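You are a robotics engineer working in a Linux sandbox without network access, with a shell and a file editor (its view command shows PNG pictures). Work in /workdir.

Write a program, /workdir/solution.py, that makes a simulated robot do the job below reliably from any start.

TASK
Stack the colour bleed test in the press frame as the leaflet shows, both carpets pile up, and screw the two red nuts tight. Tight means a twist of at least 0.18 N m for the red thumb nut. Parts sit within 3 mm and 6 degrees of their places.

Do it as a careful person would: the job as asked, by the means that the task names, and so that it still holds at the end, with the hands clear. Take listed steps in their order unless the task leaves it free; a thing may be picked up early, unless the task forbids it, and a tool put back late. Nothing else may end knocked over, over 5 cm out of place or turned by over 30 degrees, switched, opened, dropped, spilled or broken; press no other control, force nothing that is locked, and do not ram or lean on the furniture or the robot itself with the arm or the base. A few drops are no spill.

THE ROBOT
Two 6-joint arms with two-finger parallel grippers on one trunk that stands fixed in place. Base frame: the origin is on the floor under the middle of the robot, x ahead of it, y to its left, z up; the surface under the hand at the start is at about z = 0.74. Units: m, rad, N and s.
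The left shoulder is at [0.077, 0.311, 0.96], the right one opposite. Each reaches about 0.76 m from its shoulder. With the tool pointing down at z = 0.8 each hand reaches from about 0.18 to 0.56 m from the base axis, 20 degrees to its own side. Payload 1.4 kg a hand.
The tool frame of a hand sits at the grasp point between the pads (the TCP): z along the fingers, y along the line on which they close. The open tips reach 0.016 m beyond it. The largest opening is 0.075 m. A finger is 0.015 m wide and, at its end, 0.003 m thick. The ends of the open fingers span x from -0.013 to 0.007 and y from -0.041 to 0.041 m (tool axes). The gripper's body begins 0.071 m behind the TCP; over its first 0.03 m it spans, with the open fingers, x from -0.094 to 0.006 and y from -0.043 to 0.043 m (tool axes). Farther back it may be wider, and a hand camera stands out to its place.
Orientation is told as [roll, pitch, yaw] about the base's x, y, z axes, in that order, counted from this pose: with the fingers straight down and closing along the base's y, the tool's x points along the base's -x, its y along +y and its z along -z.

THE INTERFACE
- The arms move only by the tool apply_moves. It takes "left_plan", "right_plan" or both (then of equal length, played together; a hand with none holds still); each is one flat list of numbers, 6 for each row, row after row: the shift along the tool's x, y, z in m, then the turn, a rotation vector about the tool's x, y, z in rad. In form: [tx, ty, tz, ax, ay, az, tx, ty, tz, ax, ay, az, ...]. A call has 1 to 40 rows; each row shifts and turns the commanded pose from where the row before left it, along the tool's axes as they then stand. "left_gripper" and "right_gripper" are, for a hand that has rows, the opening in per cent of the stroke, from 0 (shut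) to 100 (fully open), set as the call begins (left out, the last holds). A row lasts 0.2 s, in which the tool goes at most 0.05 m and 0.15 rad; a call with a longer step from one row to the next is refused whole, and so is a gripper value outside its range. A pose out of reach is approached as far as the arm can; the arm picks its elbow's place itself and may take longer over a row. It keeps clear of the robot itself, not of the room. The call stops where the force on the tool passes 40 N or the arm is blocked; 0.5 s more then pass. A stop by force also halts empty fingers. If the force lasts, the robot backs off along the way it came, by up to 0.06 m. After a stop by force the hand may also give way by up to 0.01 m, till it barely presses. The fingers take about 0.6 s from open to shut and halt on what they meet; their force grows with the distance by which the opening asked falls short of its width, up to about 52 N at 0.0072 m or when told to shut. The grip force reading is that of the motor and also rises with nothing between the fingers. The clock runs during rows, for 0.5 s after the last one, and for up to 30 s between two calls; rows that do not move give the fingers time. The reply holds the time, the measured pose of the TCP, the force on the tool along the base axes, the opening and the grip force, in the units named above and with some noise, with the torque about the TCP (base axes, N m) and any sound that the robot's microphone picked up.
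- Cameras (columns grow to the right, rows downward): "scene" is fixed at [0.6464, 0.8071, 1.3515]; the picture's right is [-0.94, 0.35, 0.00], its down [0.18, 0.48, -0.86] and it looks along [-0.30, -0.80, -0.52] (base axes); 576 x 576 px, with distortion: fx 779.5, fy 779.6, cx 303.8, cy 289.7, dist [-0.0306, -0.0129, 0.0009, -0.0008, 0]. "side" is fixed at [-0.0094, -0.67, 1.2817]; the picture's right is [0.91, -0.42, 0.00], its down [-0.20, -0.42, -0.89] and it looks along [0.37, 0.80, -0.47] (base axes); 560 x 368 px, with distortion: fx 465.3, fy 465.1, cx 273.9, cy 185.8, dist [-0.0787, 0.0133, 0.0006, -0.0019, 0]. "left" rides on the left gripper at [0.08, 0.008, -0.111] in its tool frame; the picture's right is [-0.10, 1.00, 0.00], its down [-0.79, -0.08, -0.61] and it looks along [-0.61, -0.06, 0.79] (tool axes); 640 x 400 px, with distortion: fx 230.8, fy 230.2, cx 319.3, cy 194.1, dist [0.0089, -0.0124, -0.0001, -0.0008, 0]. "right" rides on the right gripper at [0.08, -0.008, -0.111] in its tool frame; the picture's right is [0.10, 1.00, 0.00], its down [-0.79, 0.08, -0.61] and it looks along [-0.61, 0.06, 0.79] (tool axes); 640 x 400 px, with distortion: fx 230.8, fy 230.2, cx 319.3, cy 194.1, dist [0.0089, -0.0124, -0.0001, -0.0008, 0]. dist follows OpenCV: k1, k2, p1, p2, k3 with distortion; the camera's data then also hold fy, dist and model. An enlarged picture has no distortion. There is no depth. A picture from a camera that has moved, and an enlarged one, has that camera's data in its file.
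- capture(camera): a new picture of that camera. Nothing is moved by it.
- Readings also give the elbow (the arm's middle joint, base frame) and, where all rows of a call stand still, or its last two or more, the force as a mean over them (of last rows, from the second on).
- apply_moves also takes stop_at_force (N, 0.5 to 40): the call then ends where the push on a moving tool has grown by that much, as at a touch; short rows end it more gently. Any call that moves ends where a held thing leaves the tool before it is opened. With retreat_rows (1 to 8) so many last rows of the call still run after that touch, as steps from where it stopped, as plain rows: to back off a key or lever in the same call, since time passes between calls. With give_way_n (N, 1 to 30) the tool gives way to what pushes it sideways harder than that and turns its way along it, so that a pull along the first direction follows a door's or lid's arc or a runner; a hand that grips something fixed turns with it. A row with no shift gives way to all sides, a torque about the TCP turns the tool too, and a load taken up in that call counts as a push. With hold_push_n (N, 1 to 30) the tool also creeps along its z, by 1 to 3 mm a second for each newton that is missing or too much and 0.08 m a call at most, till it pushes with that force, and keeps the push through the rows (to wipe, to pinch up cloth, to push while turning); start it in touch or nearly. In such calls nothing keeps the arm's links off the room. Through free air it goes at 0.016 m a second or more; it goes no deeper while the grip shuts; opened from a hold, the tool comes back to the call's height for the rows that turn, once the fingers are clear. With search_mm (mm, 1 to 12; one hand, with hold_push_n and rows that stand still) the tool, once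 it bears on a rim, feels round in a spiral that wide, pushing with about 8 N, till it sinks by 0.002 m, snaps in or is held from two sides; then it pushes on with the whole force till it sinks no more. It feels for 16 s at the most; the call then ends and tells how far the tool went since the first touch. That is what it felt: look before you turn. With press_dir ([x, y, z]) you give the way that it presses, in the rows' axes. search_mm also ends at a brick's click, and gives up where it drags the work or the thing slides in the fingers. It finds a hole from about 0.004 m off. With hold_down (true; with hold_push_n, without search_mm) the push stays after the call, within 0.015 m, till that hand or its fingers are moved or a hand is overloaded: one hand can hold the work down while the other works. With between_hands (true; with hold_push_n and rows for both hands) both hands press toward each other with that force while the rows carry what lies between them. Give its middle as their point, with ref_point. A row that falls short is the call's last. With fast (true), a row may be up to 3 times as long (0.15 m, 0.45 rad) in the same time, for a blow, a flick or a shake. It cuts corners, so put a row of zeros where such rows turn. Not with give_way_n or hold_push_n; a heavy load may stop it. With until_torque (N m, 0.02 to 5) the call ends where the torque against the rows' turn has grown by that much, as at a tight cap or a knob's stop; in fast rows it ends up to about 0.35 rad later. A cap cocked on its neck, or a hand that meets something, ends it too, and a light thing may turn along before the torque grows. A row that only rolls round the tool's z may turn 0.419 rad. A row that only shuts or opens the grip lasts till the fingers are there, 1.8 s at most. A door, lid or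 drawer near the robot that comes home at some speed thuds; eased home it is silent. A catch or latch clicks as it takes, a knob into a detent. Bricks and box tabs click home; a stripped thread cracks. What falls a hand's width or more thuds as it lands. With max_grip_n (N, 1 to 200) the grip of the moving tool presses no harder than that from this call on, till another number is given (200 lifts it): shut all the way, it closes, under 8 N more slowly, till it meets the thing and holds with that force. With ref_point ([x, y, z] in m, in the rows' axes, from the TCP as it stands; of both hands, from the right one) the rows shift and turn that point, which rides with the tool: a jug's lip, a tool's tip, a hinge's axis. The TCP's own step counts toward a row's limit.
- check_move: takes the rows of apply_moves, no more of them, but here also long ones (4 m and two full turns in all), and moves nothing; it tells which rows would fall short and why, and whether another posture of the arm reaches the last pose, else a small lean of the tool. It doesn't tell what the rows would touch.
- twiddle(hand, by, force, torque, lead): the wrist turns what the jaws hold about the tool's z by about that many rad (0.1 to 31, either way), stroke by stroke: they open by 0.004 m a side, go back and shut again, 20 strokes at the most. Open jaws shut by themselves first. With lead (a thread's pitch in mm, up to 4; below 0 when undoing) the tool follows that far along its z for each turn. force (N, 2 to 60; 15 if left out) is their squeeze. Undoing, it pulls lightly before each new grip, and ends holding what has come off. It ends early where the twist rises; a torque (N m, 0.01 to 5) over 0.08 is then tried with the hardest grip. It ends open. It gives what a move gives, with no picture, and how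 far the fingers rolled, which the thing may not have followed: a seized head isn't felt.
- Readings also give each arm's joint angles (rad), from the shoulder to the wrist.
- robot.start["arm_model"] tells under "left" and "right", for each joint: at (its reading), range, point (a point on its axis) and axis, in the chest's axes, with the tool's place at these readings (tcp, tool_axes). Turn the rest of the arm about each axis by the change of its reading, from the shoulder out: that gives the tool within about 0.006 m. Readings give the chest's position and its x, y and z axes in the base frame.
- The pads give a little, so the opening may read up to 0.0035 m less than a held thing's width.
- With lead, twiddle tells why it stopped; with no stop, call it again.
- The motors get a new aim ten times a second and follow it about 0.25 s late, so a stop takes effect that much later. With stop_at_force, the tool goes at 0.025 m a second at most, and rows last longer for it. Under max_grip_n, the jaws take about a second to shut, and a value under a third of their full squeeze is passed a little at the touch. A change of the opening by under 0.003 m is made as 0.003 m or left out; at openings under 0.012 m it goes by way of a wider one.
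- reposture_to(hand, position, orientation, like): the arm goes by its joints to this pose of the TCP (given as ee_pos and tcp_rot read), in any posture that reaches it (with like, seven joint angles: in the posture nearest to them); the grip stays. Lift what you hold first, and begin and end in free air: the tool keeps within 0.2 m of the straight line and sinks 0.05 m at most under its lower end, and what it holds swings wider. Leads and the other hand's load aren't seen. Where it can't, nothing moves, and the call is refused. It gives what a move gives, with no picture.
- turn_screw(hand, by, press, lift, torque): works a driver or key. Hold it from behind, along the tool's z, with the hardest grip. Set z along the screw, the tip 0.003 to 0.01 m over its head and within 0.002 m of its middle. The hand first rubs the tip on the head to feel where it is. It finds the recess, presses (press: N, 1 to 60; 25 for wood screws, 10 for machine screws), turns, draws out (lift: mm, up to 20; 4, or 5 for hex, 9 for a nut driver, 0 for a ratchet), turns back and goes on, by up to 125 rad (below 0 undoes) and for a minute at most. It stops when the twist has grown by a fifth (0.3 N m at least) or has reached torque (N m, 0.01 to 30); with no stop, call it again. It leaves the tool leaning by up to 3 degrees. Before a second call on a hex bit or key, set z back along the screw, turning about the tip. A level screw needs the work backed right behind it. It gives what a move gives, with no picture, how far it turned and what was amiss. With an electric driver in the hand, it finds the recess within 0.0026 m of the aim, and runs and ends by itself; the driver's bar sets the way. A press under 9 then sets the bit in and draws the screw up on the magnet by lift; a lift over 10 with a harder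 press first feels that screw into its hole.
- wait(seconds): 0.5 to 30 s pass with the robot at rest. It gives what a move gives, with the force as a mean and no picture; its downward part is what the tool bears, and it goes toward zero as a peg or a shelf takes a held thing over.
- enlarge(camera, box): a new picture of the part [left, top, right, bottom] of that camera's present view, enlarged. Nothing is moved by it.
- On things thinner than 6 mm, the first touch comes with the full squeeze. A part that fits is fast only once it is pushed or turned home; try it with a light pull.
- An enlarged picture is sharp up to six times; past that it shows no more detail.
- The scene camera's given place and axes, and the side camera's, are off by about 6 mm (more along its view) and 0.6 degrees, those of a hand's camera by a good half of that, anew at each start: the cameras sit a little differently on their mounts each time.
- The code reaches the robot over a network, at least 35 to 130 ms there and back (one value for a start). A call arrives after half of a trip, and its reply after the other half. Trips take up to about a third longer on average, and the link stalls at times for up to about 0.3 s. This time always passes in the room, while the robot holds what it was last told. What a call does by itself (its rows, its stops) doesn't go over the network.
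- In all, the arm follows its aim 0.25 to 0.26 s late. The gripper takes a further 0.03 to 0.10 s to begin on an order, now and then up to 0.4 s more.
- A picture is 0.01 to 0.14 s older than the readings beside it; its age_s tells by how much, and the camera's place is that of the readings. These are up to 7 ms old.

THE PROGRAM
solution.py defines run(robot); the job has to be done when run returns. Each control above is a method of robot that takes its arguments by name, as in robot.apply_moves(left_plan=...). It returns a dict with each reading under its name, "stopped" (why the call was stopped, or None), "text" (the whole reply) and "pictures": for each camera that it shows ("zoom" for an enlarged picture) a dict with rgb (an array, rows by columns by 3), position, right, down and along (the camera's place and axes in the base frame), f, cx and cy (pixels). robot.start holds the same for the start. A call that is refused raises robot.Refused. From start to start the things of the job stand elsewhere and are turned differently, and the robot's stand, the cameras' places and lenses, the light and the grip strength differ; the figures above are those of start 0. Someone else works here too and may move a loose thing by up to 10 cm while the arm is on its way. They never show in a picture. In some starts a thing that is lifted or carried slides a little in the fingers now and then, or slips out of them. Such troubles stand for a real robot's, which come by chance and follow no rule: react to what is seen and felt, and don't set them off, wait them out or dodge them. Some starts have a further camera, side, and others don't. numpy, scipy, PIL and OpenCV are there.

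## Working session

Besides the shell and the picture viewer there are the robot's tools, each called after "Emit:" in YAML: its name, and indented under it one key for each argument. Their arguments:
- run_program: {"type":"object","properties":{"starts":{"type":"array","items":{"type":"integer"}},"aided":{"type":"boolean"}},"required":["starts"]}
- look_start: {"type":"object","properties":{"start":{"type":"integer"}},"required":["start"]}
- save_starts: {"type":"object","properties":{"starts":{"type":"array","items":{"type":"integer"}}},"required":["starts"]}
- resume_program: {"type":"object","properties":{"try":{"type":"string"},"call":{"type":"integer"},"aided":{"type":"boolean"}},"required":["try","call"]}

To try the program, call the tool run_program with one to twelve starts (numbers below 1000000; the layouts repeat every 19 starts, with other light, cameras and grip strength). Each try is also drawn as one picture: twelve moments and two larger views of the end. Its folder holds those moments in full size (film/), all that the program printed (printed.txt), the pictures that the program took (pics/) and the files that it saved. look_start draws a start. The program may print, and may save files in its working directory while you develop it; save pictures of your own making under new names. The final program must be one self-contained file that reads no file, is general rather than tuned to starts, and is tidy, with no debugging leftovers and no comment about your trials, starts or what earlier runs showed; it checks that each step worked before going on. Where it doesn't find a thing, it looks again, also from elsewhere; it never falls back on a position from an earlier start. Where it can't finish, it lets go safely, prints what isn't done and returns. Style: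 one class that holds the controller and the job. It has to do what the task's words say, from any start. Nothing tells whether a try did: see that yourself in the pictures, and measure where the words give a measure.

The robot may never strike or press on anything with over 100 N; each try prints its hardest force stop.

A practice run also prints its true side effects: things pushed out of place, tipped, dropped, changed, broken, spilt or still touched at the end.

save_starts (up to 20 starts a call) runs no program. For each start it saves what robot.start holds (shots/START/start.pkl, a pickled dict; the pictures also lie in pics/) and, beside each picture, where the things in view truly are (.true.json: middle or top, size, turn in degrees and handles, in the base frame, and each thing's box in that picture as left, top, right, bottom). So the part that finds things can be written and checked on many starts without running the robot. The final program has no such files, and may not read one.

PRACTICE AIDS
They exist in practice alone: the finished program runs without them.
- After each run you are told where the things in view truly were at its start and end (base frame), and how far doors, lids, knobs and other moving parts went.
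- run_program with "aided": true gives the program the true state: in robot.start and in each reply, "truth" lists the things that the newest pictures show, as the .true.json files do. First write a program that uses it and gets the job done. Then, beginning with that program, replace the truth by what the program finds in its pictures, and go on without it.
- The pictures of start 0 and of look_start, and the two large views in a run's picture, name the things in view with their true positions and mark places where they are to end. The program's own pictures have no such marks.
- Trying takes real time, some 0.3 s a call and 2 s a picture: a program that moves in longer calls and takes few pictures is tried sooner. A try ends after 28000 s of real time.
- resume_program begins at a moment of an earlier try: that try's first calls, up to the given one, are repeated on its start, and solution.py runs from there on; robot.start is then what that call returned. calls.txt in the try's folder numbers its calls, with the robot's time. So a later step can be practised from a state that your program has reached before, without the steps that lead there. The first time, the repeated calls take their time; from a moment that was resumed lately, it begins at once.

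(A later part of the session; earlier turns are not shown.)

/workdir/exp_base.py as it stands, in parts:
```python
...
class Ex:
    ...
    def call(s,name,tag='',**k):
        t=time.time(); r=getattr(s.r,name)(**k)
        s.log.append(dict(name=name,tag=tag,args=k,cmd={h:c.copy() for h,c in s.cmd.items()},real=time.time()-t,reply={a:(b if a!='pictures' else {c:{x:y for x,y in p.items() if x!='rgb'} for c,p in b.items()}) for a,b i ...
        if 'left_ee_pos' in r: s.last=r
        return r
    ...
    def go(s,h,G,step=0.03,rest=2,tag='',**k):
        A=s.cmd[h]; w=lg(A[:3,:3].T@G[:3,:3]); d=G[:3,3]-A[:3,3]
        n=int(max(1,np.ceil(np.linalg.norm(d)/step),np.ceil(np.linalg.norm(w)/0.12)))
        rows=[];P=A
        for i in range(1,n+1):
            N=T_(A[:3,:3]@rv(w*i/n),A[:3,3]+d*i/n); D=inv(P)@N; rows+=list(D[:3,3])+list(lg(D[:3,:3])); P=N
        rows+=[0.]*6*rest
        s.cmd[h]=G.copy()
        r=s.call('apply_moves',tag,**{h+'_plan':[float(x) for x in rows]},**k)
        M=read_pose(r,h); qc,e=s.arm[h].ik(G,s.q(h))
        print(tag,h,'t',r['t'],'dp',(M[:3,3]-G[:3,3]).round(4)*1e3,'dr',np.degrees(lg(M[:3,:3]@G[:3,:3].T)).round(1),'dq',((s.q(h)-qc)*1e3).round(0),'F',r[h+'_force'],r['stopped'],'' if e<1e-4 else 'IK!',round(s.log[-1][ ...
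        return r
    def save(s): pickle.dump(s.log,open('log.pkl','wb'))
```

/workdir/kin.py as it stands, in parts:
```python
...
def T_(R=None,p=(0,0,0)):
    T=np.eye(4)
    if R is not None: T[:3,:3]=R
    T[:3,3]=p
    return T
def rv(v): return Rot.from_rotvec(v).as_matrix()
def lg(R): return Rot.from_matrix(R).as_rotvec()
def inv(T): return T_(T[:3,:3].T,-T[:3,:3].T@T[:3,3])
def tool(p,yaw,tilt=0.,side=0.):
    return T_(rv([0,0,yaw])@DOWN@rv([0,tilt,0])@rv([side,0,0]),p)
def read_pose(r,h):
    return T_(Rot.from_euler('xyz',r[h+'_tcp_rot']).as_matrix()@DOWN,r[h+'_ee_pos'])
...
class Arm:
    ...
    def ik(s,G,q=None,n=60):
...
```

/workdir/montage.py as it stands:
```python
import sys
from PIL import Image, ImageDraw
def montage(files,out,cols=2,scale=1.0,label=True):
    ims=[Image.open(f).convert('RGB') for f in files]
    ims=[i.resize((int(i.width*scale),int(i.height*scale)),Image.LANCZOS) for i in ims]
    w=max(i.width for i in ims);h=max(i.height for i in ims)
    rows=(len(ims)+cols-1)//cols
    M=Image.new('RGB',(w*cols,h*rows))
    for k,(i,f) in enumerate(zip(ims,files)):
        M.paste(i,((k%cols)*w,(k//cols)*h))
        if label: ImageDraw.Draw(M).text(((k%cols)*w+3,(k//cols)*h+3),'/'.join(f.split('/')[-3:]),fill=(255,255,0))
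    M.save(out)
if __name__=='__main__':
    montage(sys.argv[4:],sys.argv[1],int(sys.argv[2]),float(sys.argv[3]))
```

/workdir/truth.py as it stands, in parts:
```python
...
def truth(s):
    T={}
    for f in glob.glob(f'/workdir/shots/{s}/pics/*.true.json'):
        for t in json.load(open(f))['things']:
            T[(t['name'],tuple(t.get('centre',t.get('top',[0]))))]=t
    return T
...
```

```bash
cd /workdir; ls runs/003* runs/003*/pics; cut -c1-330 runs/003*/printed.txt | head -72
```

```text
runs/003_start0:
calls.txt
film
film.png
log.pkl
pics
printed.txt
solution.py

runs/003_start0/pics:
000_left.json
000_left.png
000_right.json
000_right.png
000_scene.json
000_scene.png
000_side.json
000_side.png
007_right.json
007_right.png
/workdir/runs/003_start0
still right t 1.2 dp [-0.1 -0.2  0. ] dr [0. 0. 0.] dq [-1. -0.  2. -1. -0. -1.] F [0.4, 0.7, 0.2] None  0.73
dict_keys(['stopped', 'text', 't', 'left_ee_pos', 'left_tcp_rot', 'left_force', 'left_mean force', 'left_moment', 'left_gripper_width', 'left_grasp_force', 'left_joint angles', 'left_elbow', 'right_ee_pos', 'right_tcp_rot', 'right_force', 'right_mean force', 'right_moment', 'right_gripper_width', 'right_grasp_force', 'right_join
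t: 1.2
left_ee_pos: [0.2616, 0.4604, 0.9896]
left_tcp_rot: [0.014, -0.004, 0.0]
left_force: [-0.3, -0.1, 0.0]
left_mean force: [0.0, -0.21, -0.21]
left_moment: [0.02, 0.03, -0.01]
left_gripper_width: 0.0752
left_grasp_force: 0.1
left_joint angles: [-0.572, 0.072, 0.0, 1.714, 1.346, 1.581, -0.572]
left_elbow: [0.0929, 0.3211, 1.2229]
right_ee_pos: [0.3055, -0.1315, 0.9617]
right_tcp_rot: [0.0, 0.009, 0.003]
right_force: [0.4, 0.7, 0.2]
right_mean force: [-0.05, 0.1, 0.18]
right_moment: [0.02, 0.0, -0.01]
right_gripper_width: 0.0752
right_grasp_force: 0.0
right_joint angles: [0.525, 0.25, 0.0, 1.62, 1.281, 1.566, 0.522]
right_elbow: [0.1338, -0.257, 1.2161]
right joints allow a turn about the tool's z of: [1.571, -2.618]
chest position: [0.0, -0.0001, 0.9601]
chest axes: [[1.0, 0.0, 0.0], [0.0, 1.0, 0.0], [0.0, 0.0, 1.0]]
still right t 2.5 dp [-0.1 -0.2  0. ] dr [0. 0. 0.] dq [-1. -0.  2. -1. -0. -1.] F [-0.6, -0.1, -0.1] None  0.71
move right t 6.3 dp [-1.4 -2.8  0.5] dr [-0.2  0.2 -0.4] dq [-2. -7.  9.  3.  2.  4.] F [-1.8, -1.6, -0.6] None  1.74
still right t 7.5 dp [-1.4 -2.7  0.5] dr [-0.2  0.2 -0.4] dq [-2. -7.  9.  3.  2.  4.] F [-1.4, -2.0, -0.4] None  1.01
still right t 8.8 dp [-1.4 -2.7  0.5] dr [-0.2  0.2 -0.4] dq [-2. -7.  9.  3.  2.  4.] F [-1.2, -0.5, 0.4] None  0.61
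taken ['stopped', 'text', 'taken', 'pictures']
step 0 1 right t 9.7 dp [-0.8 -1.3  0.7] dr [-0.1  0.  -0.3] dq [-1. -7.  7.  0.  3.  3.] F [-2.2, -1.2, -0.3] None  0.43
step 0 1 right t 10.5 dp [-0.3 -0.7  0.6] dr [-0.  -0.1 -0.2] dq [-0. -5.  5. -2.  3.  3.] F [-1.8, -1.4, 0.0] None  0.3
step 0 1 right t 11.4 dp [-1.3 -0.4  0.5] dr [-0.  -0.2 -0.1] dq [ 1. -7. 10. -4.  3.  4.] F [-1.3, -0.8, -1.0] None  0.39
step 0 1 right t 12.2 dp [-1.  -0.1  0.8] dr [-0.  -0.2 -0.1] dq [ 3. -7. 10. -5.  4.  4.] F [-1.9, -0.9, 0.1] None  0.83
step 0 1 right t 13.0 dp [-1.5  0.2  0.9] dr [-0.  -0.2 -0.1] dq [ 4. -7.  9. -4.  4.  5.] F [-1.9, -1.3, -0.7] None  0.51
step 0 -1 right t 13.9 dp [0.3 0.2 0.9] dr [-0.  -0.2 -0.1] dq [ 1. -2. -1.  1.  4.  2.] F [1.0, 1.0, 0.8] None  0.42
step 0 -1 right t 14.7 dp [ 0.2 -0.6 -0.9] dr [-0.3  0.1  0. ] dq [-0.  5. -2.  3.  3. -1.] F [1.3, 0.9, 0.4] None  0.54
step 0 -1 right t 15.5 dp [ 0.3 -0.6 -1.7] dr [-0.3  0.2  0.1] dq [-0.  6. -4.  3.  3. -2.] F [6.2, 5.0, 0.7] None  0.58
step 0 -1 right t 16.4 dp [ 0.5 -1.7 -1.9] dr [-0.4  0.2  0. ] dq [-3.  6. -0.  4.  3. -4.] F [6.3, 2.9, 0.3] None  0.62
step 0 -1 right t 17.2 dp [ 1.2 -1.7 -2. ] dr [-0.4  0.3  0.1] dq [-4.  8. -5.  4.  2. -5.] F [1.9, 1.1, 0.1] None  0.65
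step 0 -1 right t 18.0 dp [ 1.7 -1.2 -2.2] dr [-0.4  0.3  0.1] dq [-4. 12. -8.  5.  2. -4.] F [0.9, 1.1, 0.6] None  0.87
step 0 -1 right t 18.8 dp [ 0.9 -1.5 -2.2] dr [-0.3  0.3  0.1] dq [-3.  7. -2.  5.  2. -6.] F [2.3, 2.1, 0.4] None  0.57
step 0 -1 right t 19.7 dp [ 1.3 -1.2 -2.1] dr [-0.3  0.3  0.1] dq [-4. 10. -7.  4. -1. -5.] F [2.1, 1.0, 0.0] None  0.56
step 0 -1 right t 20.5 dp [ 1.2 -1.4 -2. ] dr [-0.3  0.3  0.1] dq [-4.  8. -3.  3. -1. -6.] F [1.2, 1.0, -0.2] None  0.49
step 0 -1 right t 21.3 dp [ 1.  -1.8 -2.8] dr [-0.3  0.3  0.1] dq [-6.  7. -1.  2. -1. -6.] F [1.5, 1.0, 0.0] None  0.61
step 0 1 right t 22.2 dp [-0.9 -2.  -2.8] dr [-0.4  0.4  0.1] dq [-2.  3.  9. -1. -1. -3.] F [-0.2, -0.8, -0.3] None  0.63
step 0 1 right t 23.0 dp [-0.9 -1.3 -0.7] dr [-0.1  0.1  0. ] dq [-1. -4.  9. -3. -1. -0.] F [-0.7, -0.8, -0.7] None  0.73
step 0 1 right t 23.8 dp [-0.4 -0.5  0.8] dr [ 0.1 -0.1 -0.1] dq [-0. -7.  6. -2. -0.  1.] F [-2.8, -1.8, -2.1] None  0.43
step 0 1 right t 24.7 dp [-1.1  0.3  0.7] dr [ 0.1 -0.2 -0. ] dq [ 2. -6.  8. -6.  0.  3.] F [-0.9, -0.1, -0.9] None  0.5
step 0 1 right t 25.5 dp [-0.9  0.7  0.8] dr [ 0.1 -0.2 -0. ] dq [ 3. -6.  5. -3.  0.  4.] F [-2.7, -0.4, -0.6] None  0.47
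step 1 1 right t 26.3 dp [-0.6  0.7  0.6] dr [ 0.1 -0.2  0.1] dq [ 2. -4.  2. -3.  2.  2.] F [-4.4, -2.9, -0.5] None  0.5
step 1 1 right t 27.1 dp [ 0.6 -0.5  1.2] dr [ 0.1 -0.2  0.1] dq [-2. -5.  3. -1. -0. -3.] F [-1.1, 0.6, -1.1] None  0.33
step 1 1 right t 28.0 dp [ 0.6 -1.3  0.9] dr [ 0.1 -0.2  0.1] dq [-3. -5.  5. -3. -1. -5.] F [-1.5, -1.0, -0.9] None  0.33
step 1 1 right t 28.8 dp [ 1. -1.  1.] dr [ 0.1 -0.2  0.1] dq [-3. -3.  3. -1. -1. -6.] F [-0.7, -2.5, -0.9] None  0.83
step 1 1 right t 29.6 dp [ 0.8 -1.3  1.3] dr [ 0.2 -0.2  0.1] dq [-3. -6.  5. -2.  0. -4.] F [-2.8, -1.7, -1.7] None  0.57
step 1 -1 right t 30.5 dp [1.  0.1 1.3] dr [ 0.2 -0.2 -0. ] dq [-2. -1. -3.  1. -1. -2.] F [0.1, -0.9, 0.0] None  0.55
step 1 -1 right t 31.3 dp [0.7 0.5 0.6] dr [ 0.1 -0.1 -0.1] dq [-1.  2. -5.  3. -1.  2.] F [5.1, 4.8, 0.8] None  0.56
step 1 -1 right t 32.1 dp [-1.2  0.2 -2.4] dr [-0.3  0.4 -0.1] dq [ 2.  7. -2.  2. -0.  4.] F [0.7, 0.4, 0.6] None  0.57
step 1 -1 right t 33.0 dp [-0.8  0.7 -2.7] dr [-0.3  0.4 -0. ] dq [ 2.  8. -5.  2. -0.  3.] F [1.4, 1.8, -0.1] None  0.5
step 1 -1 right t 33.8 dp [-0.2  0.9 -1.7] dr [-0.3  0.3 -0.1] dq [ 1.  8. -7.  4.  0.  4.] F [0.4, 0.6, 0.4] None  0.43
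step 1 -1 right t 34.6 dp [-0.3 -0.1 -1.7] dr [-0.3  0.3 -0.1] dq [ 1.  8. -6.  7.  1.  1.] F [5.2, 4.5, 1.4] None  0.72
step 1 -1 right t 35.5 dp [-1.   0.4 -2.1] dr [-0.4  0.4 -0. ] dq [ 3.  8. -5.  6.  1.  4.] F [1.2, 0.5, 0.3] None  0.46
step 1 -1 right t 36.3 dp [-0.8  0.7 -2.2] dr [-0.4  0.3 -0.1] dq [ 3.  9. -6.  4.  2.  4.] F [1.6, 2.5, -0.7] None  0.33
step 1 -1 right t 37.1 dp [-0.5 -0.6 -1.8] dr [-0.4  0.3 -0.2] dq [-0.  6. -3.  3.  2.  3.] F [1.7, 1.9, -0.3] None  0.34
step 1 -1 right t 38.0 dp [-0.4 -0.2 -2.5] dr [-0.4  0.3 -0.2] dq [ 1.  7. -2.  1.  2.  4.] F [-3.3, -0.7, -1.1] None  0.75
step 1 1 right t 38.8 dp [-0.7 -1.7 -2.4] dr [-0.4  0.3 -0.2] dq [-1.  4.  6. -1.  2.  1.] F [-0.4, -0.6, -0.8] None  0.54
step 1 1 right t 39.7 dp [-0.6 -1.5 -1.1] dr [-0.2 -0.   0. ] dq [-2. -1.  6. -3.  2. -3.] F [-0.5, -1.4, -0.3] None  0.81
step 1 1 right t 40.5 dp [ 0.6 -2.2  0.6] dr [-0.  -0.2 -0. ] dq [-4. -6.  7. -3.  1. -5.] F [-1.0, -1.6, -0.3] None  0.34
step 1 1 right t 41.3 dp [ 0.7 -2.1  0.8] dr [-0.  -0.2 -0. ] dq [-5. -8.  8. -3.  1. -4.] F [-1.7, -2.0, -0.4] None  0.38
step 1 1 right t 42.2 dp [ 1.3 -2.2  0.6] dr [ 0.1 -0.2  0.1] dq [-4. -6.  7. -4.  0. -5.] F [-2.0, -0.9, -0.4] None  0.35
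step 2 1 right t 43.0 dp [ 1.2 -2.2  0.2] dr [-0.  -0.2  0.1] dq [-6. -5.  8. -4.  0. -7.] F [-1.1, -0.4, -0.6] None  0.56
step 2 1 right t 43.8 dp [ 1.  -2.6 -0.7] dr [-0.1 -0.1  0. ] dq [-6. -4.  7. -3.  0. -7.] F [-0.3, -0.1, -0.3] None  0.58
```

```bash
cd /workdir; sed -i 's/^        print(tag,h,/        say(tag,h,/' exp_base.py; cat >> exp_base.py <<'EOF'
def say(*a):
    print(*a,file=open('out.txt','a'))
def zoom_on(x,h,pts,tag='',cam=None,pad=12):
    cam=cam or h
    if cam in('left','right'):
        C=read_pose(x.last,h)@x.camtool[h]
    else:
        p=x.r.start['pictures'][cam]; C=cam_pose(p)
    p=x.r.start['pictures'][cam]
    P=(np.array(pts)-C[:3,3])@C[:3,:3]
    u=P[:,:2]/P[:,2:]*p['f']+[p['cx'],p['cy']]
    H,W=p['rgb'].shape[:2]
    lo=np.clip(u.min(0)-pad,0,[W-20,H-20]); hi=np.clip(u.max(0)+pad,lo+20,[W,H])
    return x.call('enlarge',tag,camera=cam,box=[int(v) for v in(*lo,*hi)])
def cam_pose(p): return T_(np.array([p['right'],p['down'],p['along']]).T,p['position'])
def box(c,s): return np.array(c)+np.array([[a,b,d] for a in(-.5,.5) for b in(-.5,.5) for d in(-.5,.5)])*s
def mk(robot):
    x=Ex(robot); x.camtool={h:inv(read_pose(robot.start,h))@cam_pose(robot.start['pictures'][h]) for h in('left','right')}
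    x.truth={}
    for t in robot.start.get('truth',[]): x.truth.setdefault(t['name'],[]).append(t)
    return x
EOF
cat > e2.py <<'EOF'
def run(robot):
    x=mk(robot); F=np.array(x.truth['press frame'][0]['centre']); fb=box(F,[.084,.18,.086]); F[2]=0
    rad=np.radians
    for h,s in(('right',1),('left',-1)):
        home=x.cmd[h].copy()
        for d,z,yaw,tilt in [((0,0),.90,0,0),((0.0,0),.87,45,0),((0,0),.86,90,-5),((0,0),.86,90,-20),((0.02,0.04),.87,90,-10),((-.03,-.07),.87,110,-10),((0,-.07),.87,-20,0),((0,-.07),.87,20,0),((0,-.07),.87,60,0),((0,-.07),.87,120,0),((-.04,-.09),.92,70,0),((-.06,-.03),.88,30,-15)]:
            G=tool(F+[d[0],d[1]*s,z],rad(yaw*s),rad(tilt))
            q,e=x.arm[h].ik(G,x.q(h))
            if e>1e-4: say('skip',h,d,z,yaw,tilt); continue
            x.go(h,G,tag='view')
            zoom_on(x,h,fb,'frame',pad=25)
            if yaw==90 and tilt==-5:
                x.call('capture',camera=h)
                for cam in('scene','side'): zoom_on(x,h,box(G[:3,3]+[0,0,.04],[.1,.2,.14]),'gripper',cam)
        x.go(h,tool([.3,-.35*s,.95],0),tag='park')
    x.save()
EOF
cat kin.py exp_base.py e2.py > solution.py
```

```text
(no output)
```

Emit:
run_program:
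  starts: [0]
  aided: true

```text
start 0: the program ran to its end; ended at 72 s after 56 calls; force stops 0; side effects: none; picture: runs/004_start0/film.png
truly, at the start (base frame, m): red carpet specimen middle [0.31, 0.208, 0.757], turned -81.0 degrees; white felt pad middle [0.385, 0.217, 0.755], turned -80.0 degrees; amber divider plate middle [0.418, -0.179, 0.755], turned -95.0 degrees; blue carpet specimen middle [0.343, -0.175, 0.757], turned -91.0 degrees; white felt pad middle [0.459, 0.227, 0.755], turned -85.0 degrees; pressure bar middle [0.217, 0.152, 0.754], turned -86.0 degrees; press load middle [0.219, -0.186, 0.771], turned -147.0 degrees; red thumb nut middle [0.473, 0.011, 0.75], turned 32.0 degrees; red thumb nut middle [0.258, -0.101, 0.75], turned 90.0 degrees; specimen rest middle [0.38, -0.177, 0.746], turned -93.0 degrees; blue tube plug middle [0.226, 0.453, 0.747], turned 1.0 degrees; blue tube plug middle [0.306, 0.453, 0.747], turned 1.0 degrees; press frame middle [0.385, 0.025, 0.783], turned -90.0 degrees; green tube plug middle [0.266, 0.633, 0.747], turned 1.0 degrees; green tube plug middle [0.186, 0.633, 0.747], turned 1.0 degrees; yellow tube plug middle [0.346, 0.633, 0.747], turned 1.0 degrees
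truly, at the end (base frame, m): red carpet specimen middle [0.31, 0.208, 0.757], turned -81.0 degrees; white felt pad middle [0.385, 0.217, 0.755], turned -80.0 degrees; amber divider plate middle [0.418, -0.179, 0.755], turned -95.0 degrees; blue carpet specimen middle [0.343, -0.175, 0.757], turned -91.0 degrees; white felt pad middle [0.459, 0.227, 0.755], turned -85.0 degrees; pressure bar middle [0.217, 0.152, 0.754], turned -86.0 degrees; press load middle [0.219, -0.186, 0.771], turned -147.0 degrees; red thumb nut middle [0.473, 0.011, 0.75], turned 32.0 degrees; red thumb nut middle [0.258, -0.101, 0.75], turned 90.0 degrees; blue tube plug middle [0.306, 0.453, 0.747], turned 1.0 degrees; blue tube plug middle [0.226, 0.453, 0.747], turned 1.0 degrees; specimen rest middle [0.385, 0.217, 0.746], turned -83.0 degrees; specimen rest middle [0.38, -0.177, 0.746], turned -93.0 degrees; green tube plug middle [0.266, 0.633, 0.747], turned 1.0 degrees; press frame middle [0.385, 0.025, 0.783], turned -90.0 degrees
```

```bash
cd /workdir; d=$(ls -d runs/* | tail -1); echo $d; cat $d/out.txt; ls $d/pics/*.png | wc -l; python3 montage.py view/a.png 4 0.75 $(ls $d/pics/*.png | tail -n +5 | head -15)
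```

```text
runs/004_start0
view right t 2.4 dp [1.4 0.7 5.3] dr [ 0.7 -0.4  0.3] dq [ -3.  -7. -10.   3.  -4.  -6.] F [0.8, 1.1, 1.6] None  1.25
view right t 5.0 dp [ 0.1 -1.2 -1. ] dr [ 0.1  0.1 -0.4] dq [ -4.  -9.  21. -11.  -2.   3.] F [0.8, -0.4, -0.5] None  1.82
view right t 7.6 dp [ 0.7 -2.3 -2.8] dr [-0.5  0.3 -0.3] dq [-3.  8. -3.  6.  1.  2.] F [0.7, 1.4, 0.0] None  1.48
view right t 9.8 dp [-1.1  0.  -3. ] dr [-0.4  0.1 -0.1] dq [ 3.  4.  4. -3.  5.  4.] F [1.6, 1.9, 0.5] None  1.12
view right t 11.3 dp [2.  1.3 1.7] dr [ 0.5 -0.2 -0. ] dq [ -2.   3. -14.   1.  -4.  -1.] F [3.9, 2.8, 1.3] None  0.86
view right t 13.5 dp [-0.8  0.2 -1.9] dr [-0.2 -0.2 -0. ] dq [  3.   0.   7. -10.   4.   3.] F [1.3, 1.9, 0.4] None  0.9
view right t 18.5 dp [-1.   1.   1.5] dr [ 0.3 -0.1  0.3] dq [ 3. -4.  2. -1. -4. -2.] F [-1.2, -1.1, 0.2] None  3.24
view right t 20.8 dp [0.4 0.  0.9] dr [ 0.1 -0.1 -0.2] dq [-1. -2. -1.  0. -2.  2.] F [-0.1, 0.1, 0.2] None  1.43
view right t 23.2 dp [-0.6 -1.1 -1.4] dr [-0.3  0.3 -0.2] dq [-2.  4. -2.  4.  0.  2.] F [0.4, 0.6, -0.6] None  1.33
view right t 26.2 dp [ 0.1 -1.1 -2.1] dr [-0.2  0.1 -0.1] dq [-3.  3.  4. -2.  0.  0.] F [0.9, 1.4, -0.5] None  1.64
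view right t 28.9 dp [-0.8  0.9 -1.5] dr [-0.   0.3  0.6] dq [ 2.  2.  2. -3. -2. -6.] F [1.3, 1.8, 1.2] None  1.55
view right t 31.5 dp [-0.4 -0.3 -1.2] dr [0.  0.3 0.1] dq [-2. -0.  2. -1. -5. -2.] F [2.0, 1.1, -0.2] None  1.56
park right t 35.1 dp [-0.5 -0.2 -0.7] dr [ 0.  -0.2  0.3] dq [-2. -5.  7. -5. -2. -6.] F [-0.2, 0.0, -0.1] None  2.23
view left t 39.3 dp [0.5 1.6 1. ] dr [-0.3 -0.3 -0. ] dq [ -3. -11.  16. -11.  -2.  -3.] F [-1.4, 1.5, -0.5] None  3.11
view left t 41.9 dp [-0.5  0.3 -0.6] dr [0.1 0.1 0.4] dq [ 0. -1.  4. -2.  0.  7.] F [0.1, 0.0, 0.5] None  1.33
view left t 44.5 dp [ 0.3  1.4 -2.2] dr [0.5 0.  0.5] dq [-0.  6. -0. -1.  6.  6.] F [4.6, -4.4, -0.5] None  1.42
view left t 46.6 dp [-1.5  0.1 -1.7] dr [0.6 0.3 0.2] dq [ 4.  7. -3.  7.  7.  8.] F [0.8, -0.4, 0.1] None  1.16
view left t 48.2 dp [-0.7  0.6  1. ] dr [-0.3 -0.1 -0. ] dq [ -1. -12.  17. -10.  -2.  -0.] F [-2.2, 2.6, -0.5] None  1.01
view left t 50.4 dp [-1.  -0.4 -1.5] dr [ 0.2  0.  -0. ] dq [ 4.  3.  4. -3.  3.  5.] F [0.9, -1.3, 0.0] None  1.2
view left t 55.3 dp [-0.6 -1.2  1.7] dr [-0.4 -0.1 -0.5] dq [ 2. -5.  3. -3. -5. -7.] F [-1.3, 1.0, -0.3] None  2.64
view left t 57.7 dp [-0.5  0.3  1.7] dr [-0.1 -0.3  0.3] dq [ 0. -9.  5. -4.  2.  5.] F [2.8, -1.6, -0.7] None  1.36
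view left t 60.1 dp [-0.3  0.7 -1.6] dr [0.1 0.2 0.3] dq [-2.  4. -0.  1.  0.  3.] F [-0.1, 0.4, -0.4] None  1.54
view left t 63.0 dp [-0.8  0.3 -2.1] dr [0.2 0.2 0.2] dq [ 1.  4.  3. -1.  0.  4.] F [1.6, -1.9, -0.5] None  2.12
view left t 65.8 dp [-0.7 -0.3 -3.1] dr [ 0.2  0.3 -0.4] dq [ 3.  7.  4. -5.  0. -5.] F [0.8, 0.0, -0.9] None  1.96
view left t 68.4 dp [-0.6 -0.4 -0.8] dr [-0.   0.2 -0.1] dq [ 1.  6. -1.  1. -3. -0.] F [1.8, -1.3, -0.3] None  1.8
park left t 71.7 dp [-0.6 -0.8  1.4] dr [-0.2 -0.1  0.1] dq [-0. -5. -0.  4. -4.  4.] F [-1.1, -0.6, -1.0] None  2.22
34
```

View /workdir/view/a.png

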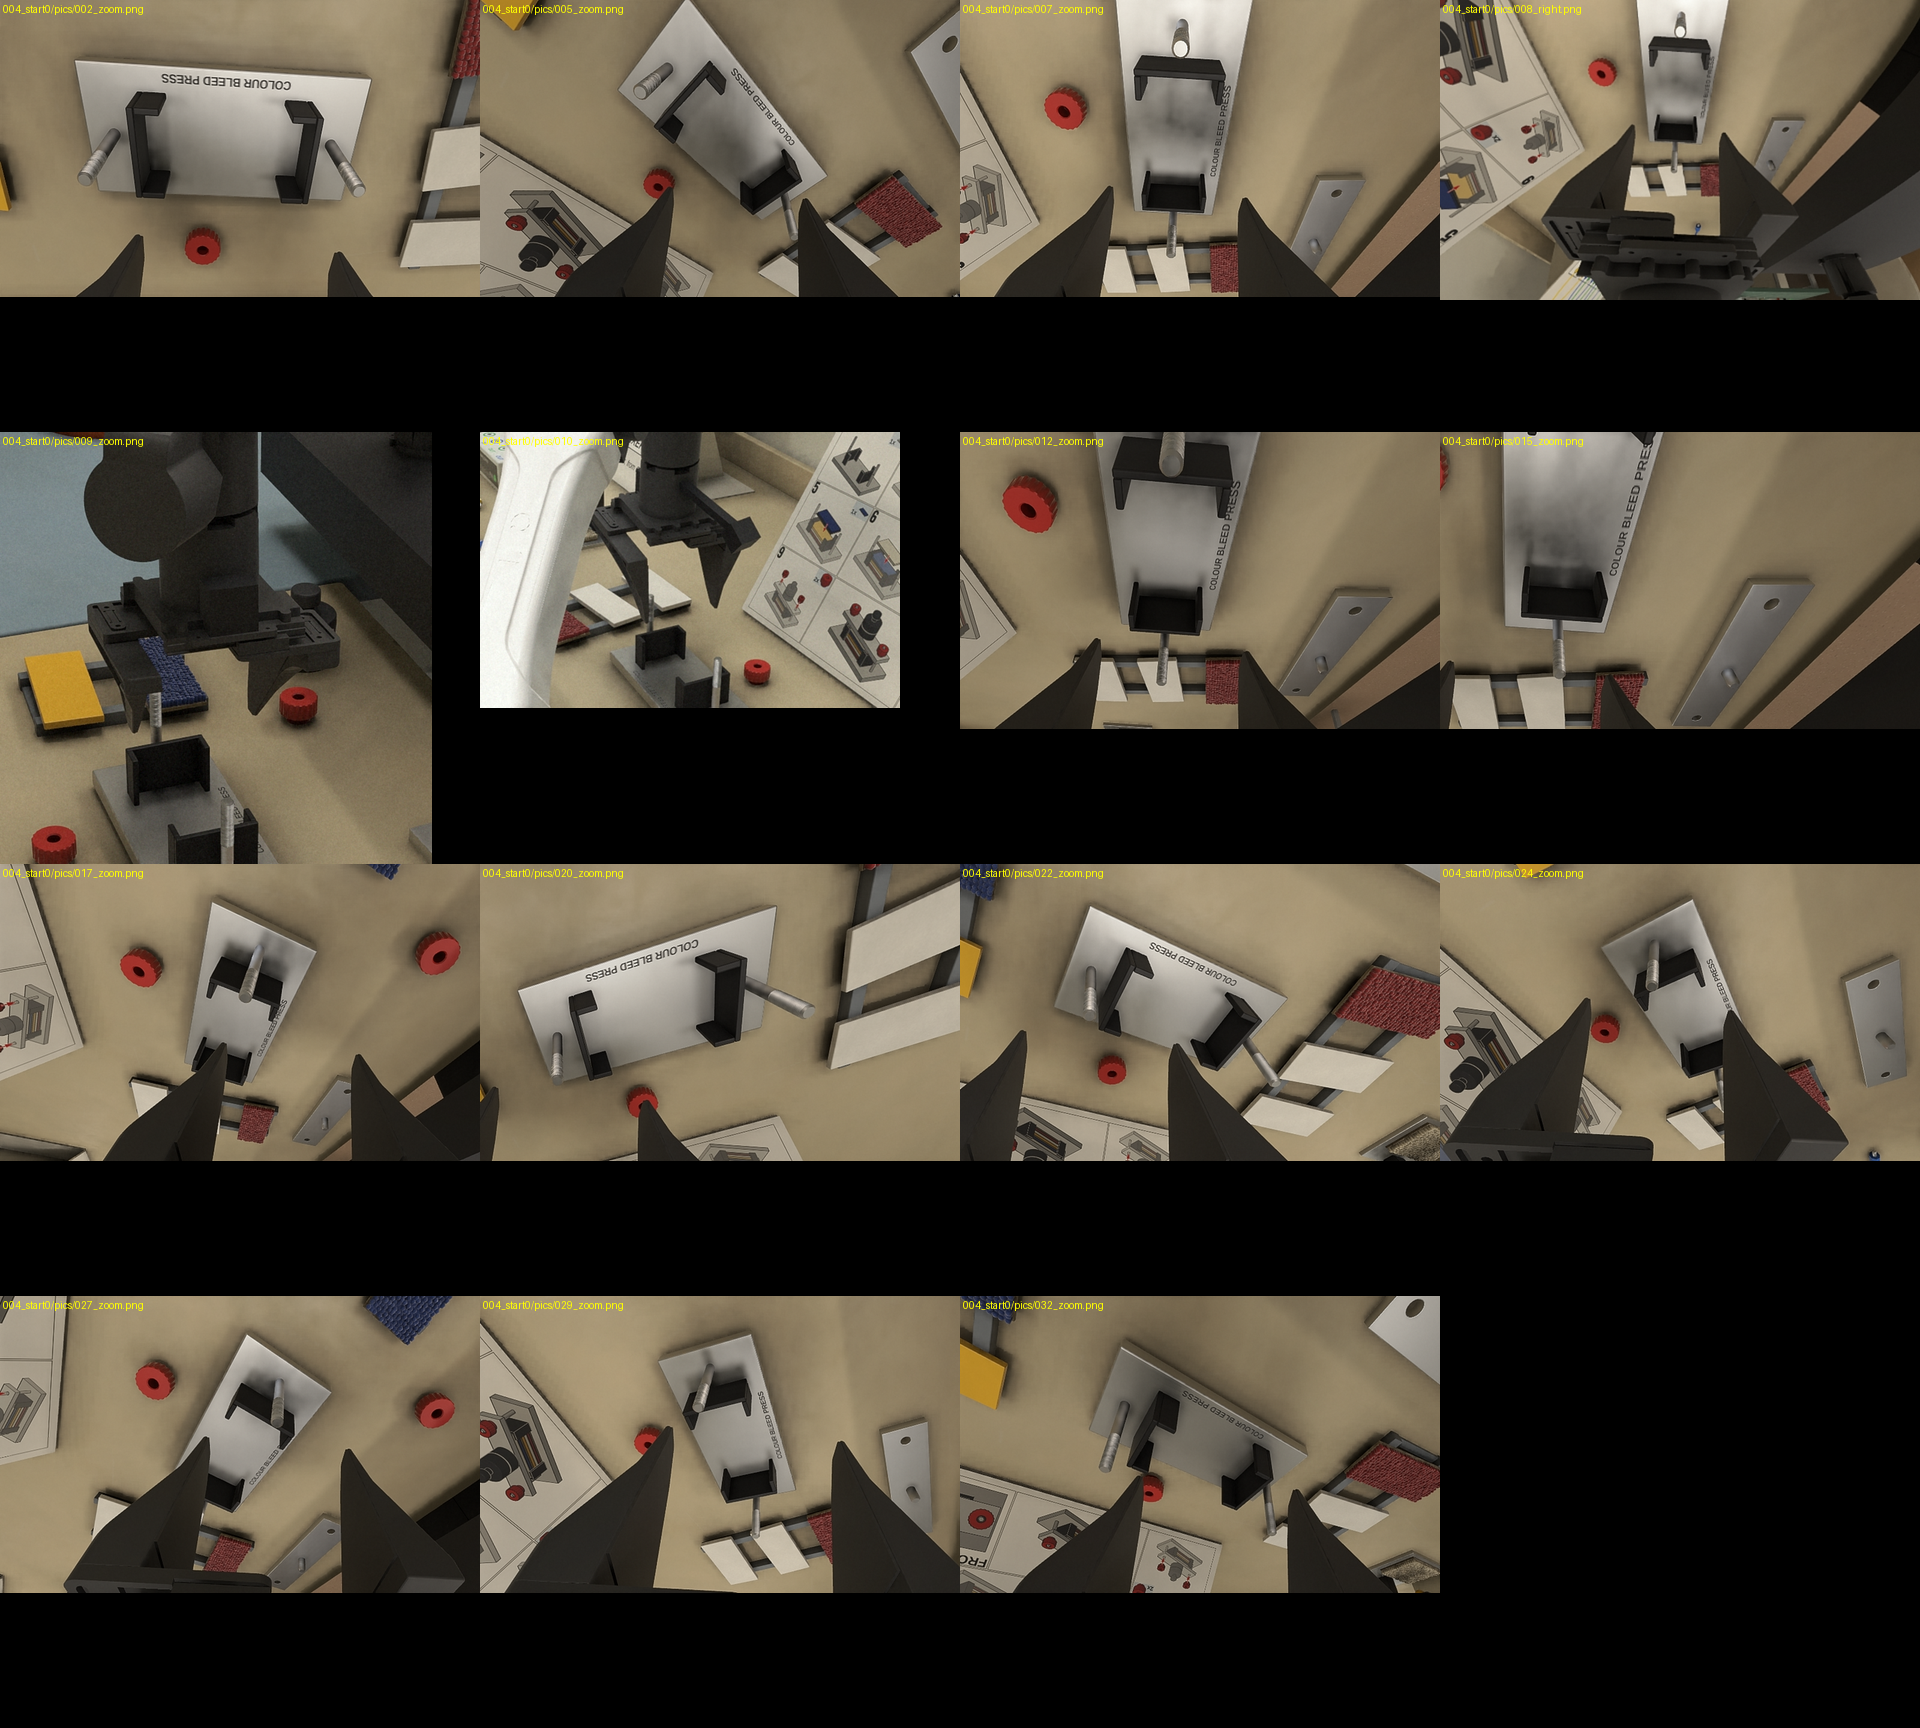

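```bash
cd /workdir; cat > vis0.py <<'EOF'
import cv2,json,pickle,glob
import numpy as np
from scipy.spatial import ConvexHull
from kin import *
np.set_printoptions(precision=4,suppress=True,linewidth=200)
NONE,DARK,METAL,RED,BLUE,AMBER,FELT,HAND,BACK=range(9)
def solid(pts,mat,weight=1.0,step=0.003):
    """convex solid: planes and edge samples"""
    pts=np.array(pts,float); hull=ConvexHull(pts)
    eq=hull.equations
    planes,face=np.unique(eq.round(6),axis=0,return_inverse=True)
    E=[]
    for i,tri in enumerate(hull.simplices):
        for k,j in enumerate(hull.neighbors[i]):
            if j>i and eq[i,:3]@eq[j,:3]<1-1e-6:
                a,b=pts[np.delete(tri,k)]
                L=np.linalg.norm(b-a); n=max(1,int(round(L/step)))
                for t in (np.arange(n)+.5)/n:
                    E.append(np.r_[a+(b-a)*t,(b-a)/L,eq[i,:3],eq[j,:3],min(1,L/n/step*2)])
    return dict(planes=planes,edges=np.array(E),mat=mat,weight=weight,pts=pts)
def block(x,y,z,mat,**k): return solid([(a,b,c) for a in x for b in y for c in z],mat,**k)
def drum(c,r,z,mat,r2=None,n=32,**k):
    a=np.arange(n)*2*np.pi/n; f=1/np.sqrt(np.cos(np.pi/n))
    return solid([(c[0]+f*R*np.cos(t),c[1]+f*R*np.sin(t),h) for R,h in((r,z[0]),(r2 or r,z[1])) for t in a],mat,**k)
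def cast(scene,D):
    """scene: list of (solids,T in camera). rays D from origin"""
    depth=np.full(len(D),np.inf); mat=np.zeros(len(D),int); nor=np.zeros((len(D),3))
    for solids,T in scene:
        eye=-T[:3,:3].T@T[:3,3]; d=D@T[:3,:3]
        for s in solids:
            n=s['planes'][:,:3]; num=-(n@eye+s['planes'][:,3]); den=d@n.T
            t=num/np.where(np.abs(den)<1e-12,1e-12,den)
            tin=np.where(den<0,t,-np.inf); k=tin.argmax(1); a=tin.max(1); b=np.where(den>=0,t,np.inf).min(1)
            hit=(a<b)&(a>0)&(a<depth)
            depth[hit]=a[hit]; mat[hit]=s['mat']; nor[hit]=n[k[hit]]@T[:3,:3].T
    return depth,mat,nor
def view(p,rgb=None):
    rgb=p['rgb'] if rgb is None else rgb
    K=np.array([[p['f'],0,p['cx']],[0,p.get('fy',p['f']),p['cy']],[0,0,1.]])
    if p.get('dist') is not None: rgb=cv2.undistort(rgb,K,np.array(p['dist'],float))
    R=Rot.from_matrix(np.array([p['right'],p['down'],p['along']]).T).as_matrix()
    return dict(rgb=rgb,img=cv2.GaussianBlur(rgb.astype(np.float32),(0,0),0.8),K=K,C=T_(R,p['position']))
def load(f):
    return view(json.load(open(f[:-4]+'.json')),cv2.imread(f)[:,:,::-1].copy())
def proj(v,P): return P[:,:2]/P[:,2:]*v['K'][[0,1],[0,1]]+v['K'][:2,2]
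def rays(v,u): return np.c_[(u-v['K'][:2,2])/v['K'][[0,1],[0,1]],np.ones(len(u))]
def outline(v,solids,T,others=(),side=1.5):
    eye=inv(T)[:3,3]; E=[];W=[];I=[]
    for k,s in enumerate(solids):
        e=s['edges']; to=eye-e[:,:3]; f1=(to*e[:,6:9]).sum(1)>0; f2=(to*e[:,9:12]).sum(1)>0
        keep=(f1!=f2)|(f1&((e[:,6:9]*e[:,9:12]).sum(1)<.8))
        if s['weight']>0: E.append(e[keep]); W.append(e[keep,12]*s['weight']); I.append(np.c_[np.full(keep.sum(),k),np.nonzero(keep)[0]])
    E=np.vstack(E);W=np.concatenate(W);I=np.vstack(I)
    P=E[:,:3]@T[:3,:3].T+T[:3,3]; ok=P[:,2]>0.02; E,W,P,I=E[ok],W[ok],P[ok],I[ok]
    u=proj(v,P); t=proj(v,P+1e-4*E[:,3:6]@T[:3,:3].T)-u; L=np.linalg.norm(t,axis=1)+1e-9; t/=L[:,None]
    W=W*np.clip(L/(1e-4*v['K'][0,0]/P[:,2]),0,1)
    n=np.c_[-t[:,1],t[:,0]]; H,Wd=v['rgb'].shape[:2]
    ok=(u>3).all(1)&(u[:,0]<Wd-4)&(u[:,1]<H-4); E,W,P,u,n,I=E[ok],W[ok],P[ok],u[ok],n[ok],I[ok]
    sc=[(solids,T)]+list(others)
    za,ma,na=cast(sc,rays(v,u-side*n)); zb,mb,nb=cast(sc,rays(v,u+side*n))
    z0,_,_=cast(sc,rays(v,u))
    ok=(z0>P[:,2]-0.001)&((ma!=mb)|((na*nb).sum(1)<.8))&(ma!=HAND)&(mb!=HAND)&~((ma==mb)&(ma!=METAL)&(ma!=FELT)&(ma!=AMBER))
    return dict(X=E[ok,:3],u=u[ok],n=n[ok],w=W[ok],ma=ma[ok],mb=mb[ok],I=I[ok])
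TELL={DARK:(-.58,-.58,-.58),RED:(.3,-.8,-.5),BLUE:(-.75,-.65,-.1),AMBER:(.4,.1,-.9)}
def profiles(v,o,reach,img=None,step=1.0,along=(-2,0,2)):
    d=np.arange(-reach-1,reach+2)*step; t=np.c_[o['n'][:,1],-o['n'][:,0]]
    img=v['img'] if img is None else img
    S=0
    for a in along:
        q=(o['u']+a*step*t)[:,None]+d[None,:,None]*o['n'][:,None]
        S=S+cv2.remap(img,q[...,0].astype(np.float32),q[...,1].astype(np.float32),cv2.INTER_LINEAR,borderMode=cv2.BORDER_REPLICATE)
    S=S/len(along)
    G=(S[:,2:]-S[:,:-2])/(S.mean((1,2))[:,None,None]+20)
    s=np.linalg.norm(G,axis=2)
    for m in (AMBER,BLUE,RED,DARK):
        for key,sg in(('ma',-1),('mb',1)):
            k=o[key]==m; s[k]=np.maximum(0,sg*G[k]@np.array(TELL[m]))
    return d[1:-1],s
def peaks(d,s,k=4):
    m=np.zeros_like(s); c=s[:,1:-1]; m[:,1:-1]=np.where((c>s[:,:-2])&(c>=s[:,2:]),c,0)
    i=np.clip(np.argsort(-m,1)[:,:k],1,s.shape[1]-2); r=np.arange(len(s))[:,None]
    a,b,c=s[r,i-1],s[r,i],s[r,i+1]
    off=np.clip(.5*(a-c)/np.minimum(a-2*b+c,-1e-9),-.5,.5)
    h=m[r,i]
    return d[i]+off*(d[1]-d[0]),(h/(h+0.08))**2*(h/(h.max(1,keepdims=True)+1e-9))**.5
def jac(v,o,T):
    A=o['X']@T[:3,:3].T; P=A+T[:3,3]; f=v['K'][0,0]
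    g=np.c_[o['n']*f/P[:,2:],-(o['n']*P[:,:2]).sum(1)*f/P[:,2]**2]
    return np.c_[g,np.cross(A,g)]
def bump(T,x): return T_(rv(x[3:])@T[:3,:3],T[:3,3]+x[:3])
def fit(v,solids,T,others=(),sched=(16,8,4,2),prior=None):
    T0=T
    if prior is None: prior=np.diag(1/np.array([.02]*3+[.1]*3)**2)
    for R in sched:
        o=outline(v,solids,T,others)
        d,s=profiles(v,o,int(R*1.5)+2); c,h=peaks(d,s); J=jac(v,o,T); x=np.zeros(6)
        x0=np.r_[T[:3,3]-T0[:3,3],lg(T[:3,:3]@T0[:3,:3].T)]
        for sg in np.geomspace(R*.7,R*.35,6):
            r=c-(J@x)[:,None]; p=h*np.exp(-.5*(r/sg)**2); tot=p.sum(1)
            w=o['w']*tot/(tot+.1); tgt=(p*c).sum(1)/(tot+1e-12)
            Hs=(J*w[:,None]).T@J/sg**2*.2
            x=np.linalg.solve(Hs+prior,(J*w[:,None]).T@tgt/sg**2*.2-prior@x0)
        T=bump(T,x)
    o['res']=tgt-J@x; o['ww']=w; o['hit']=o['u']+o['n']*tgt[:,None]; o['H']=Hs
    return T,(w.sum()/o['w'].sum()),o
def coarse(v,solids,T,others=(),reach=80):
    best=None; sc=4
    img=cv2.GaussianBlur(v['img'],(0,0),2.5)
    small=cv2.resize(img,None,fx=1/sc,fy=1/sc,interpolation=cv2.INTER_AREA)
    gx=cv2.Sobel(small,-1,1,0)/4; gy=cv2.Sobel(small,-1,0,1)/4; nrm=cv2.blur(small.mean(2),(7,7))[...,None]+20
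    gx/=nrm;gy/=nrm
    o=outline(v,solids,T,others); R=reach//sc
    sh=np.stack(np.meshgrid(np.arange(-R,R+1),np.arange(-R,R+1)),-1).reshape(-1,2)
    c=o['u'].mean(0)
    for a in np.radians([-6,-3,0,3,6]):
      for z in(.94,1,1.06):
        M=z*np.array([[np.cos(a),-np.sin(a)],[np.sin(a),np.cos(a)]])
        u=((o['u']-c)@M.T+c+.5)/sc-.5; k=slice(None,None,2)
        q=(u[k,None]+sh[None]).astype(np.float32)
        G=cv2.remap(gx,q[...,0],q[...,1],1)*o['n'][k,0,None,None]+cv2.remap(gy,q[...,0],q[...,1],1)*o['n'][k,1,None,None]
        s=np.linalg.norm(G,axis=2)
        for key,sg in(('ma',-1),('mb',1)):
            kk=o[key][k]==DARK; s[kk]=np.maximum(0,sg*G[kk]@np.array(TELL[DARK]))
        s=(s/(s+.3)*o['w'][k,None]).sum(0); i=s.argmax()
        if best is None or s[i]>best[0]: best=(s[i],(o['u']-c)@M.T+c+sh[i]*sc)
    ok,r,t=cv2.solvePnP(o['X'],best[1],v['K'],None,lg(T[:3,:3]).reshape(3,1),T[:3,3].reshape(3,1).copy(),True)
    return T_(rv(r.ravel()),t.ravel())
def draw(v,solids,T,others=(),col=(0,255,0),im=None,k=1):
    if im is None: im=cv2.resize(v['rgb'],None,fx=k,fy=k,interpolation=cv2.INTER_CUBIC)
    o=outline(v,solids,T,others)
    for u in o['u']: cv2.circle(im,tuple((((u+.5)*k-.5)*16).astype(int)),14,col,-1,cv2.LINE_AA,4)
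    return im
def sheet(ims,out,cols=3):
    h=max(i.shape[0] for i in ims);w=max(i.shape[1] for i in ims)
    M=np.zeros((h*((len(ims)+cols-1)//cols),w*cols,3),np.uint8)
    for k,i in enumerate(ims): M[k//cols*h:k//cols*h+i.shape[0],k%cols*w:k%cols*w+i.shape[1]]=i
    cv2.imwrite(out,M[:,:,::-1])
FP=dict(bx=.042,by=.09,bz=.012,wi=.0515,wo=.0555,si=.0235,so=.0275,wl=.040,gh=.048,sy=.07,sr=.004,st=.085)
def frame(p):
    S=[block((-p['bx'],p['bx']),(-p['by'],p['by']),(0,p['bz']),METAL,step=.005)]
    for s in(1,-1):
        S.append(block((-p['so'],p['so']),(s*p['wi'],s*p['wo']),(p['bz'],p['gh']),DARK))
        for t in(1,-1): S.append(block((t*p['si'],t*p['so']),(s*p['wl'],s*p['wo']),(p['bz'],p['gh']),DARK))
        S.append(drum((0,s*p['sy']),p['sr'],(p['bz'],p['st']),METAL))
    return S
EOF
cat > t1.py <<'EOF'
from vis0 import *
d='runs/004_start0'
log=pickle.load(open(d+'/log.pkl','rb'))
print(open(d+'/pics/002_zoom.json').read(),log[1]['args'])
S=frame(FP);F=T_(None,[.385,.025,.74]);ims=[]
for i,l in enumerate(log):
    if l['tag']!='frame':continue
    v=load(f'{d}/pics/{i+1:03d}_zoom.png');T0=inv(v['C'])@F
    T1=coarse(v,S,T0);T,sc,o=fit(v,S,T1)
    C=F@inv(T)
    print(i+1,l['args']['camera'],round(sc,2),(C[:3,3]-v['C'][:3,3])*1e3,np.degrees(lg(C[:3,:3]@v['C'][:3,:3].T)))
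    im=draw(v,S,T0,col=(255,0,255));ims.append(draw(v,S,T,im=im))
sheet(ims[:6]+ims[12:15],'view/a.png')
EOF
time python3 t1.py
```

```text
{"position": [0.3052, 0.0158, 1.0158], "right": [-0.1025, 0.9947, 0.0096], "down": [0.7817, 0.0746, 0.6191], "along": [0.6151, 0.071, -0.7853], "f": 505.8, "cx": 321.0, "cy": 374.9, "age_s": 0.029} {'camera': 'right', 'box': [174, 24, 463, 204]}
2 right 0.48 [9.5885 5.6955 1.1434] [ 1.4901  3.3177 -2.466 ]Traceback (most recent call last):
  File "/workdir/t1.py", line 8, in <module>
    v=load(f'{d}/pics/{i+1:03d}_zoom.png');T0=inv(v['C'])@F
  File "/workdir/vis0.py", line 44, in load
    return view(json.load(open(f[:-4]+'.json')),cv2.imread(f)[:,:,::-1].copy())
                          ~~~~^^^^^^^^^^^^^^^^
FileNotFoundError: [Errno 2] No such file or directory: 'runs/004_start0/pics/004_zoom.json'

real	0m1.698s
user	0m1.481s
sys	0m0.229s
```

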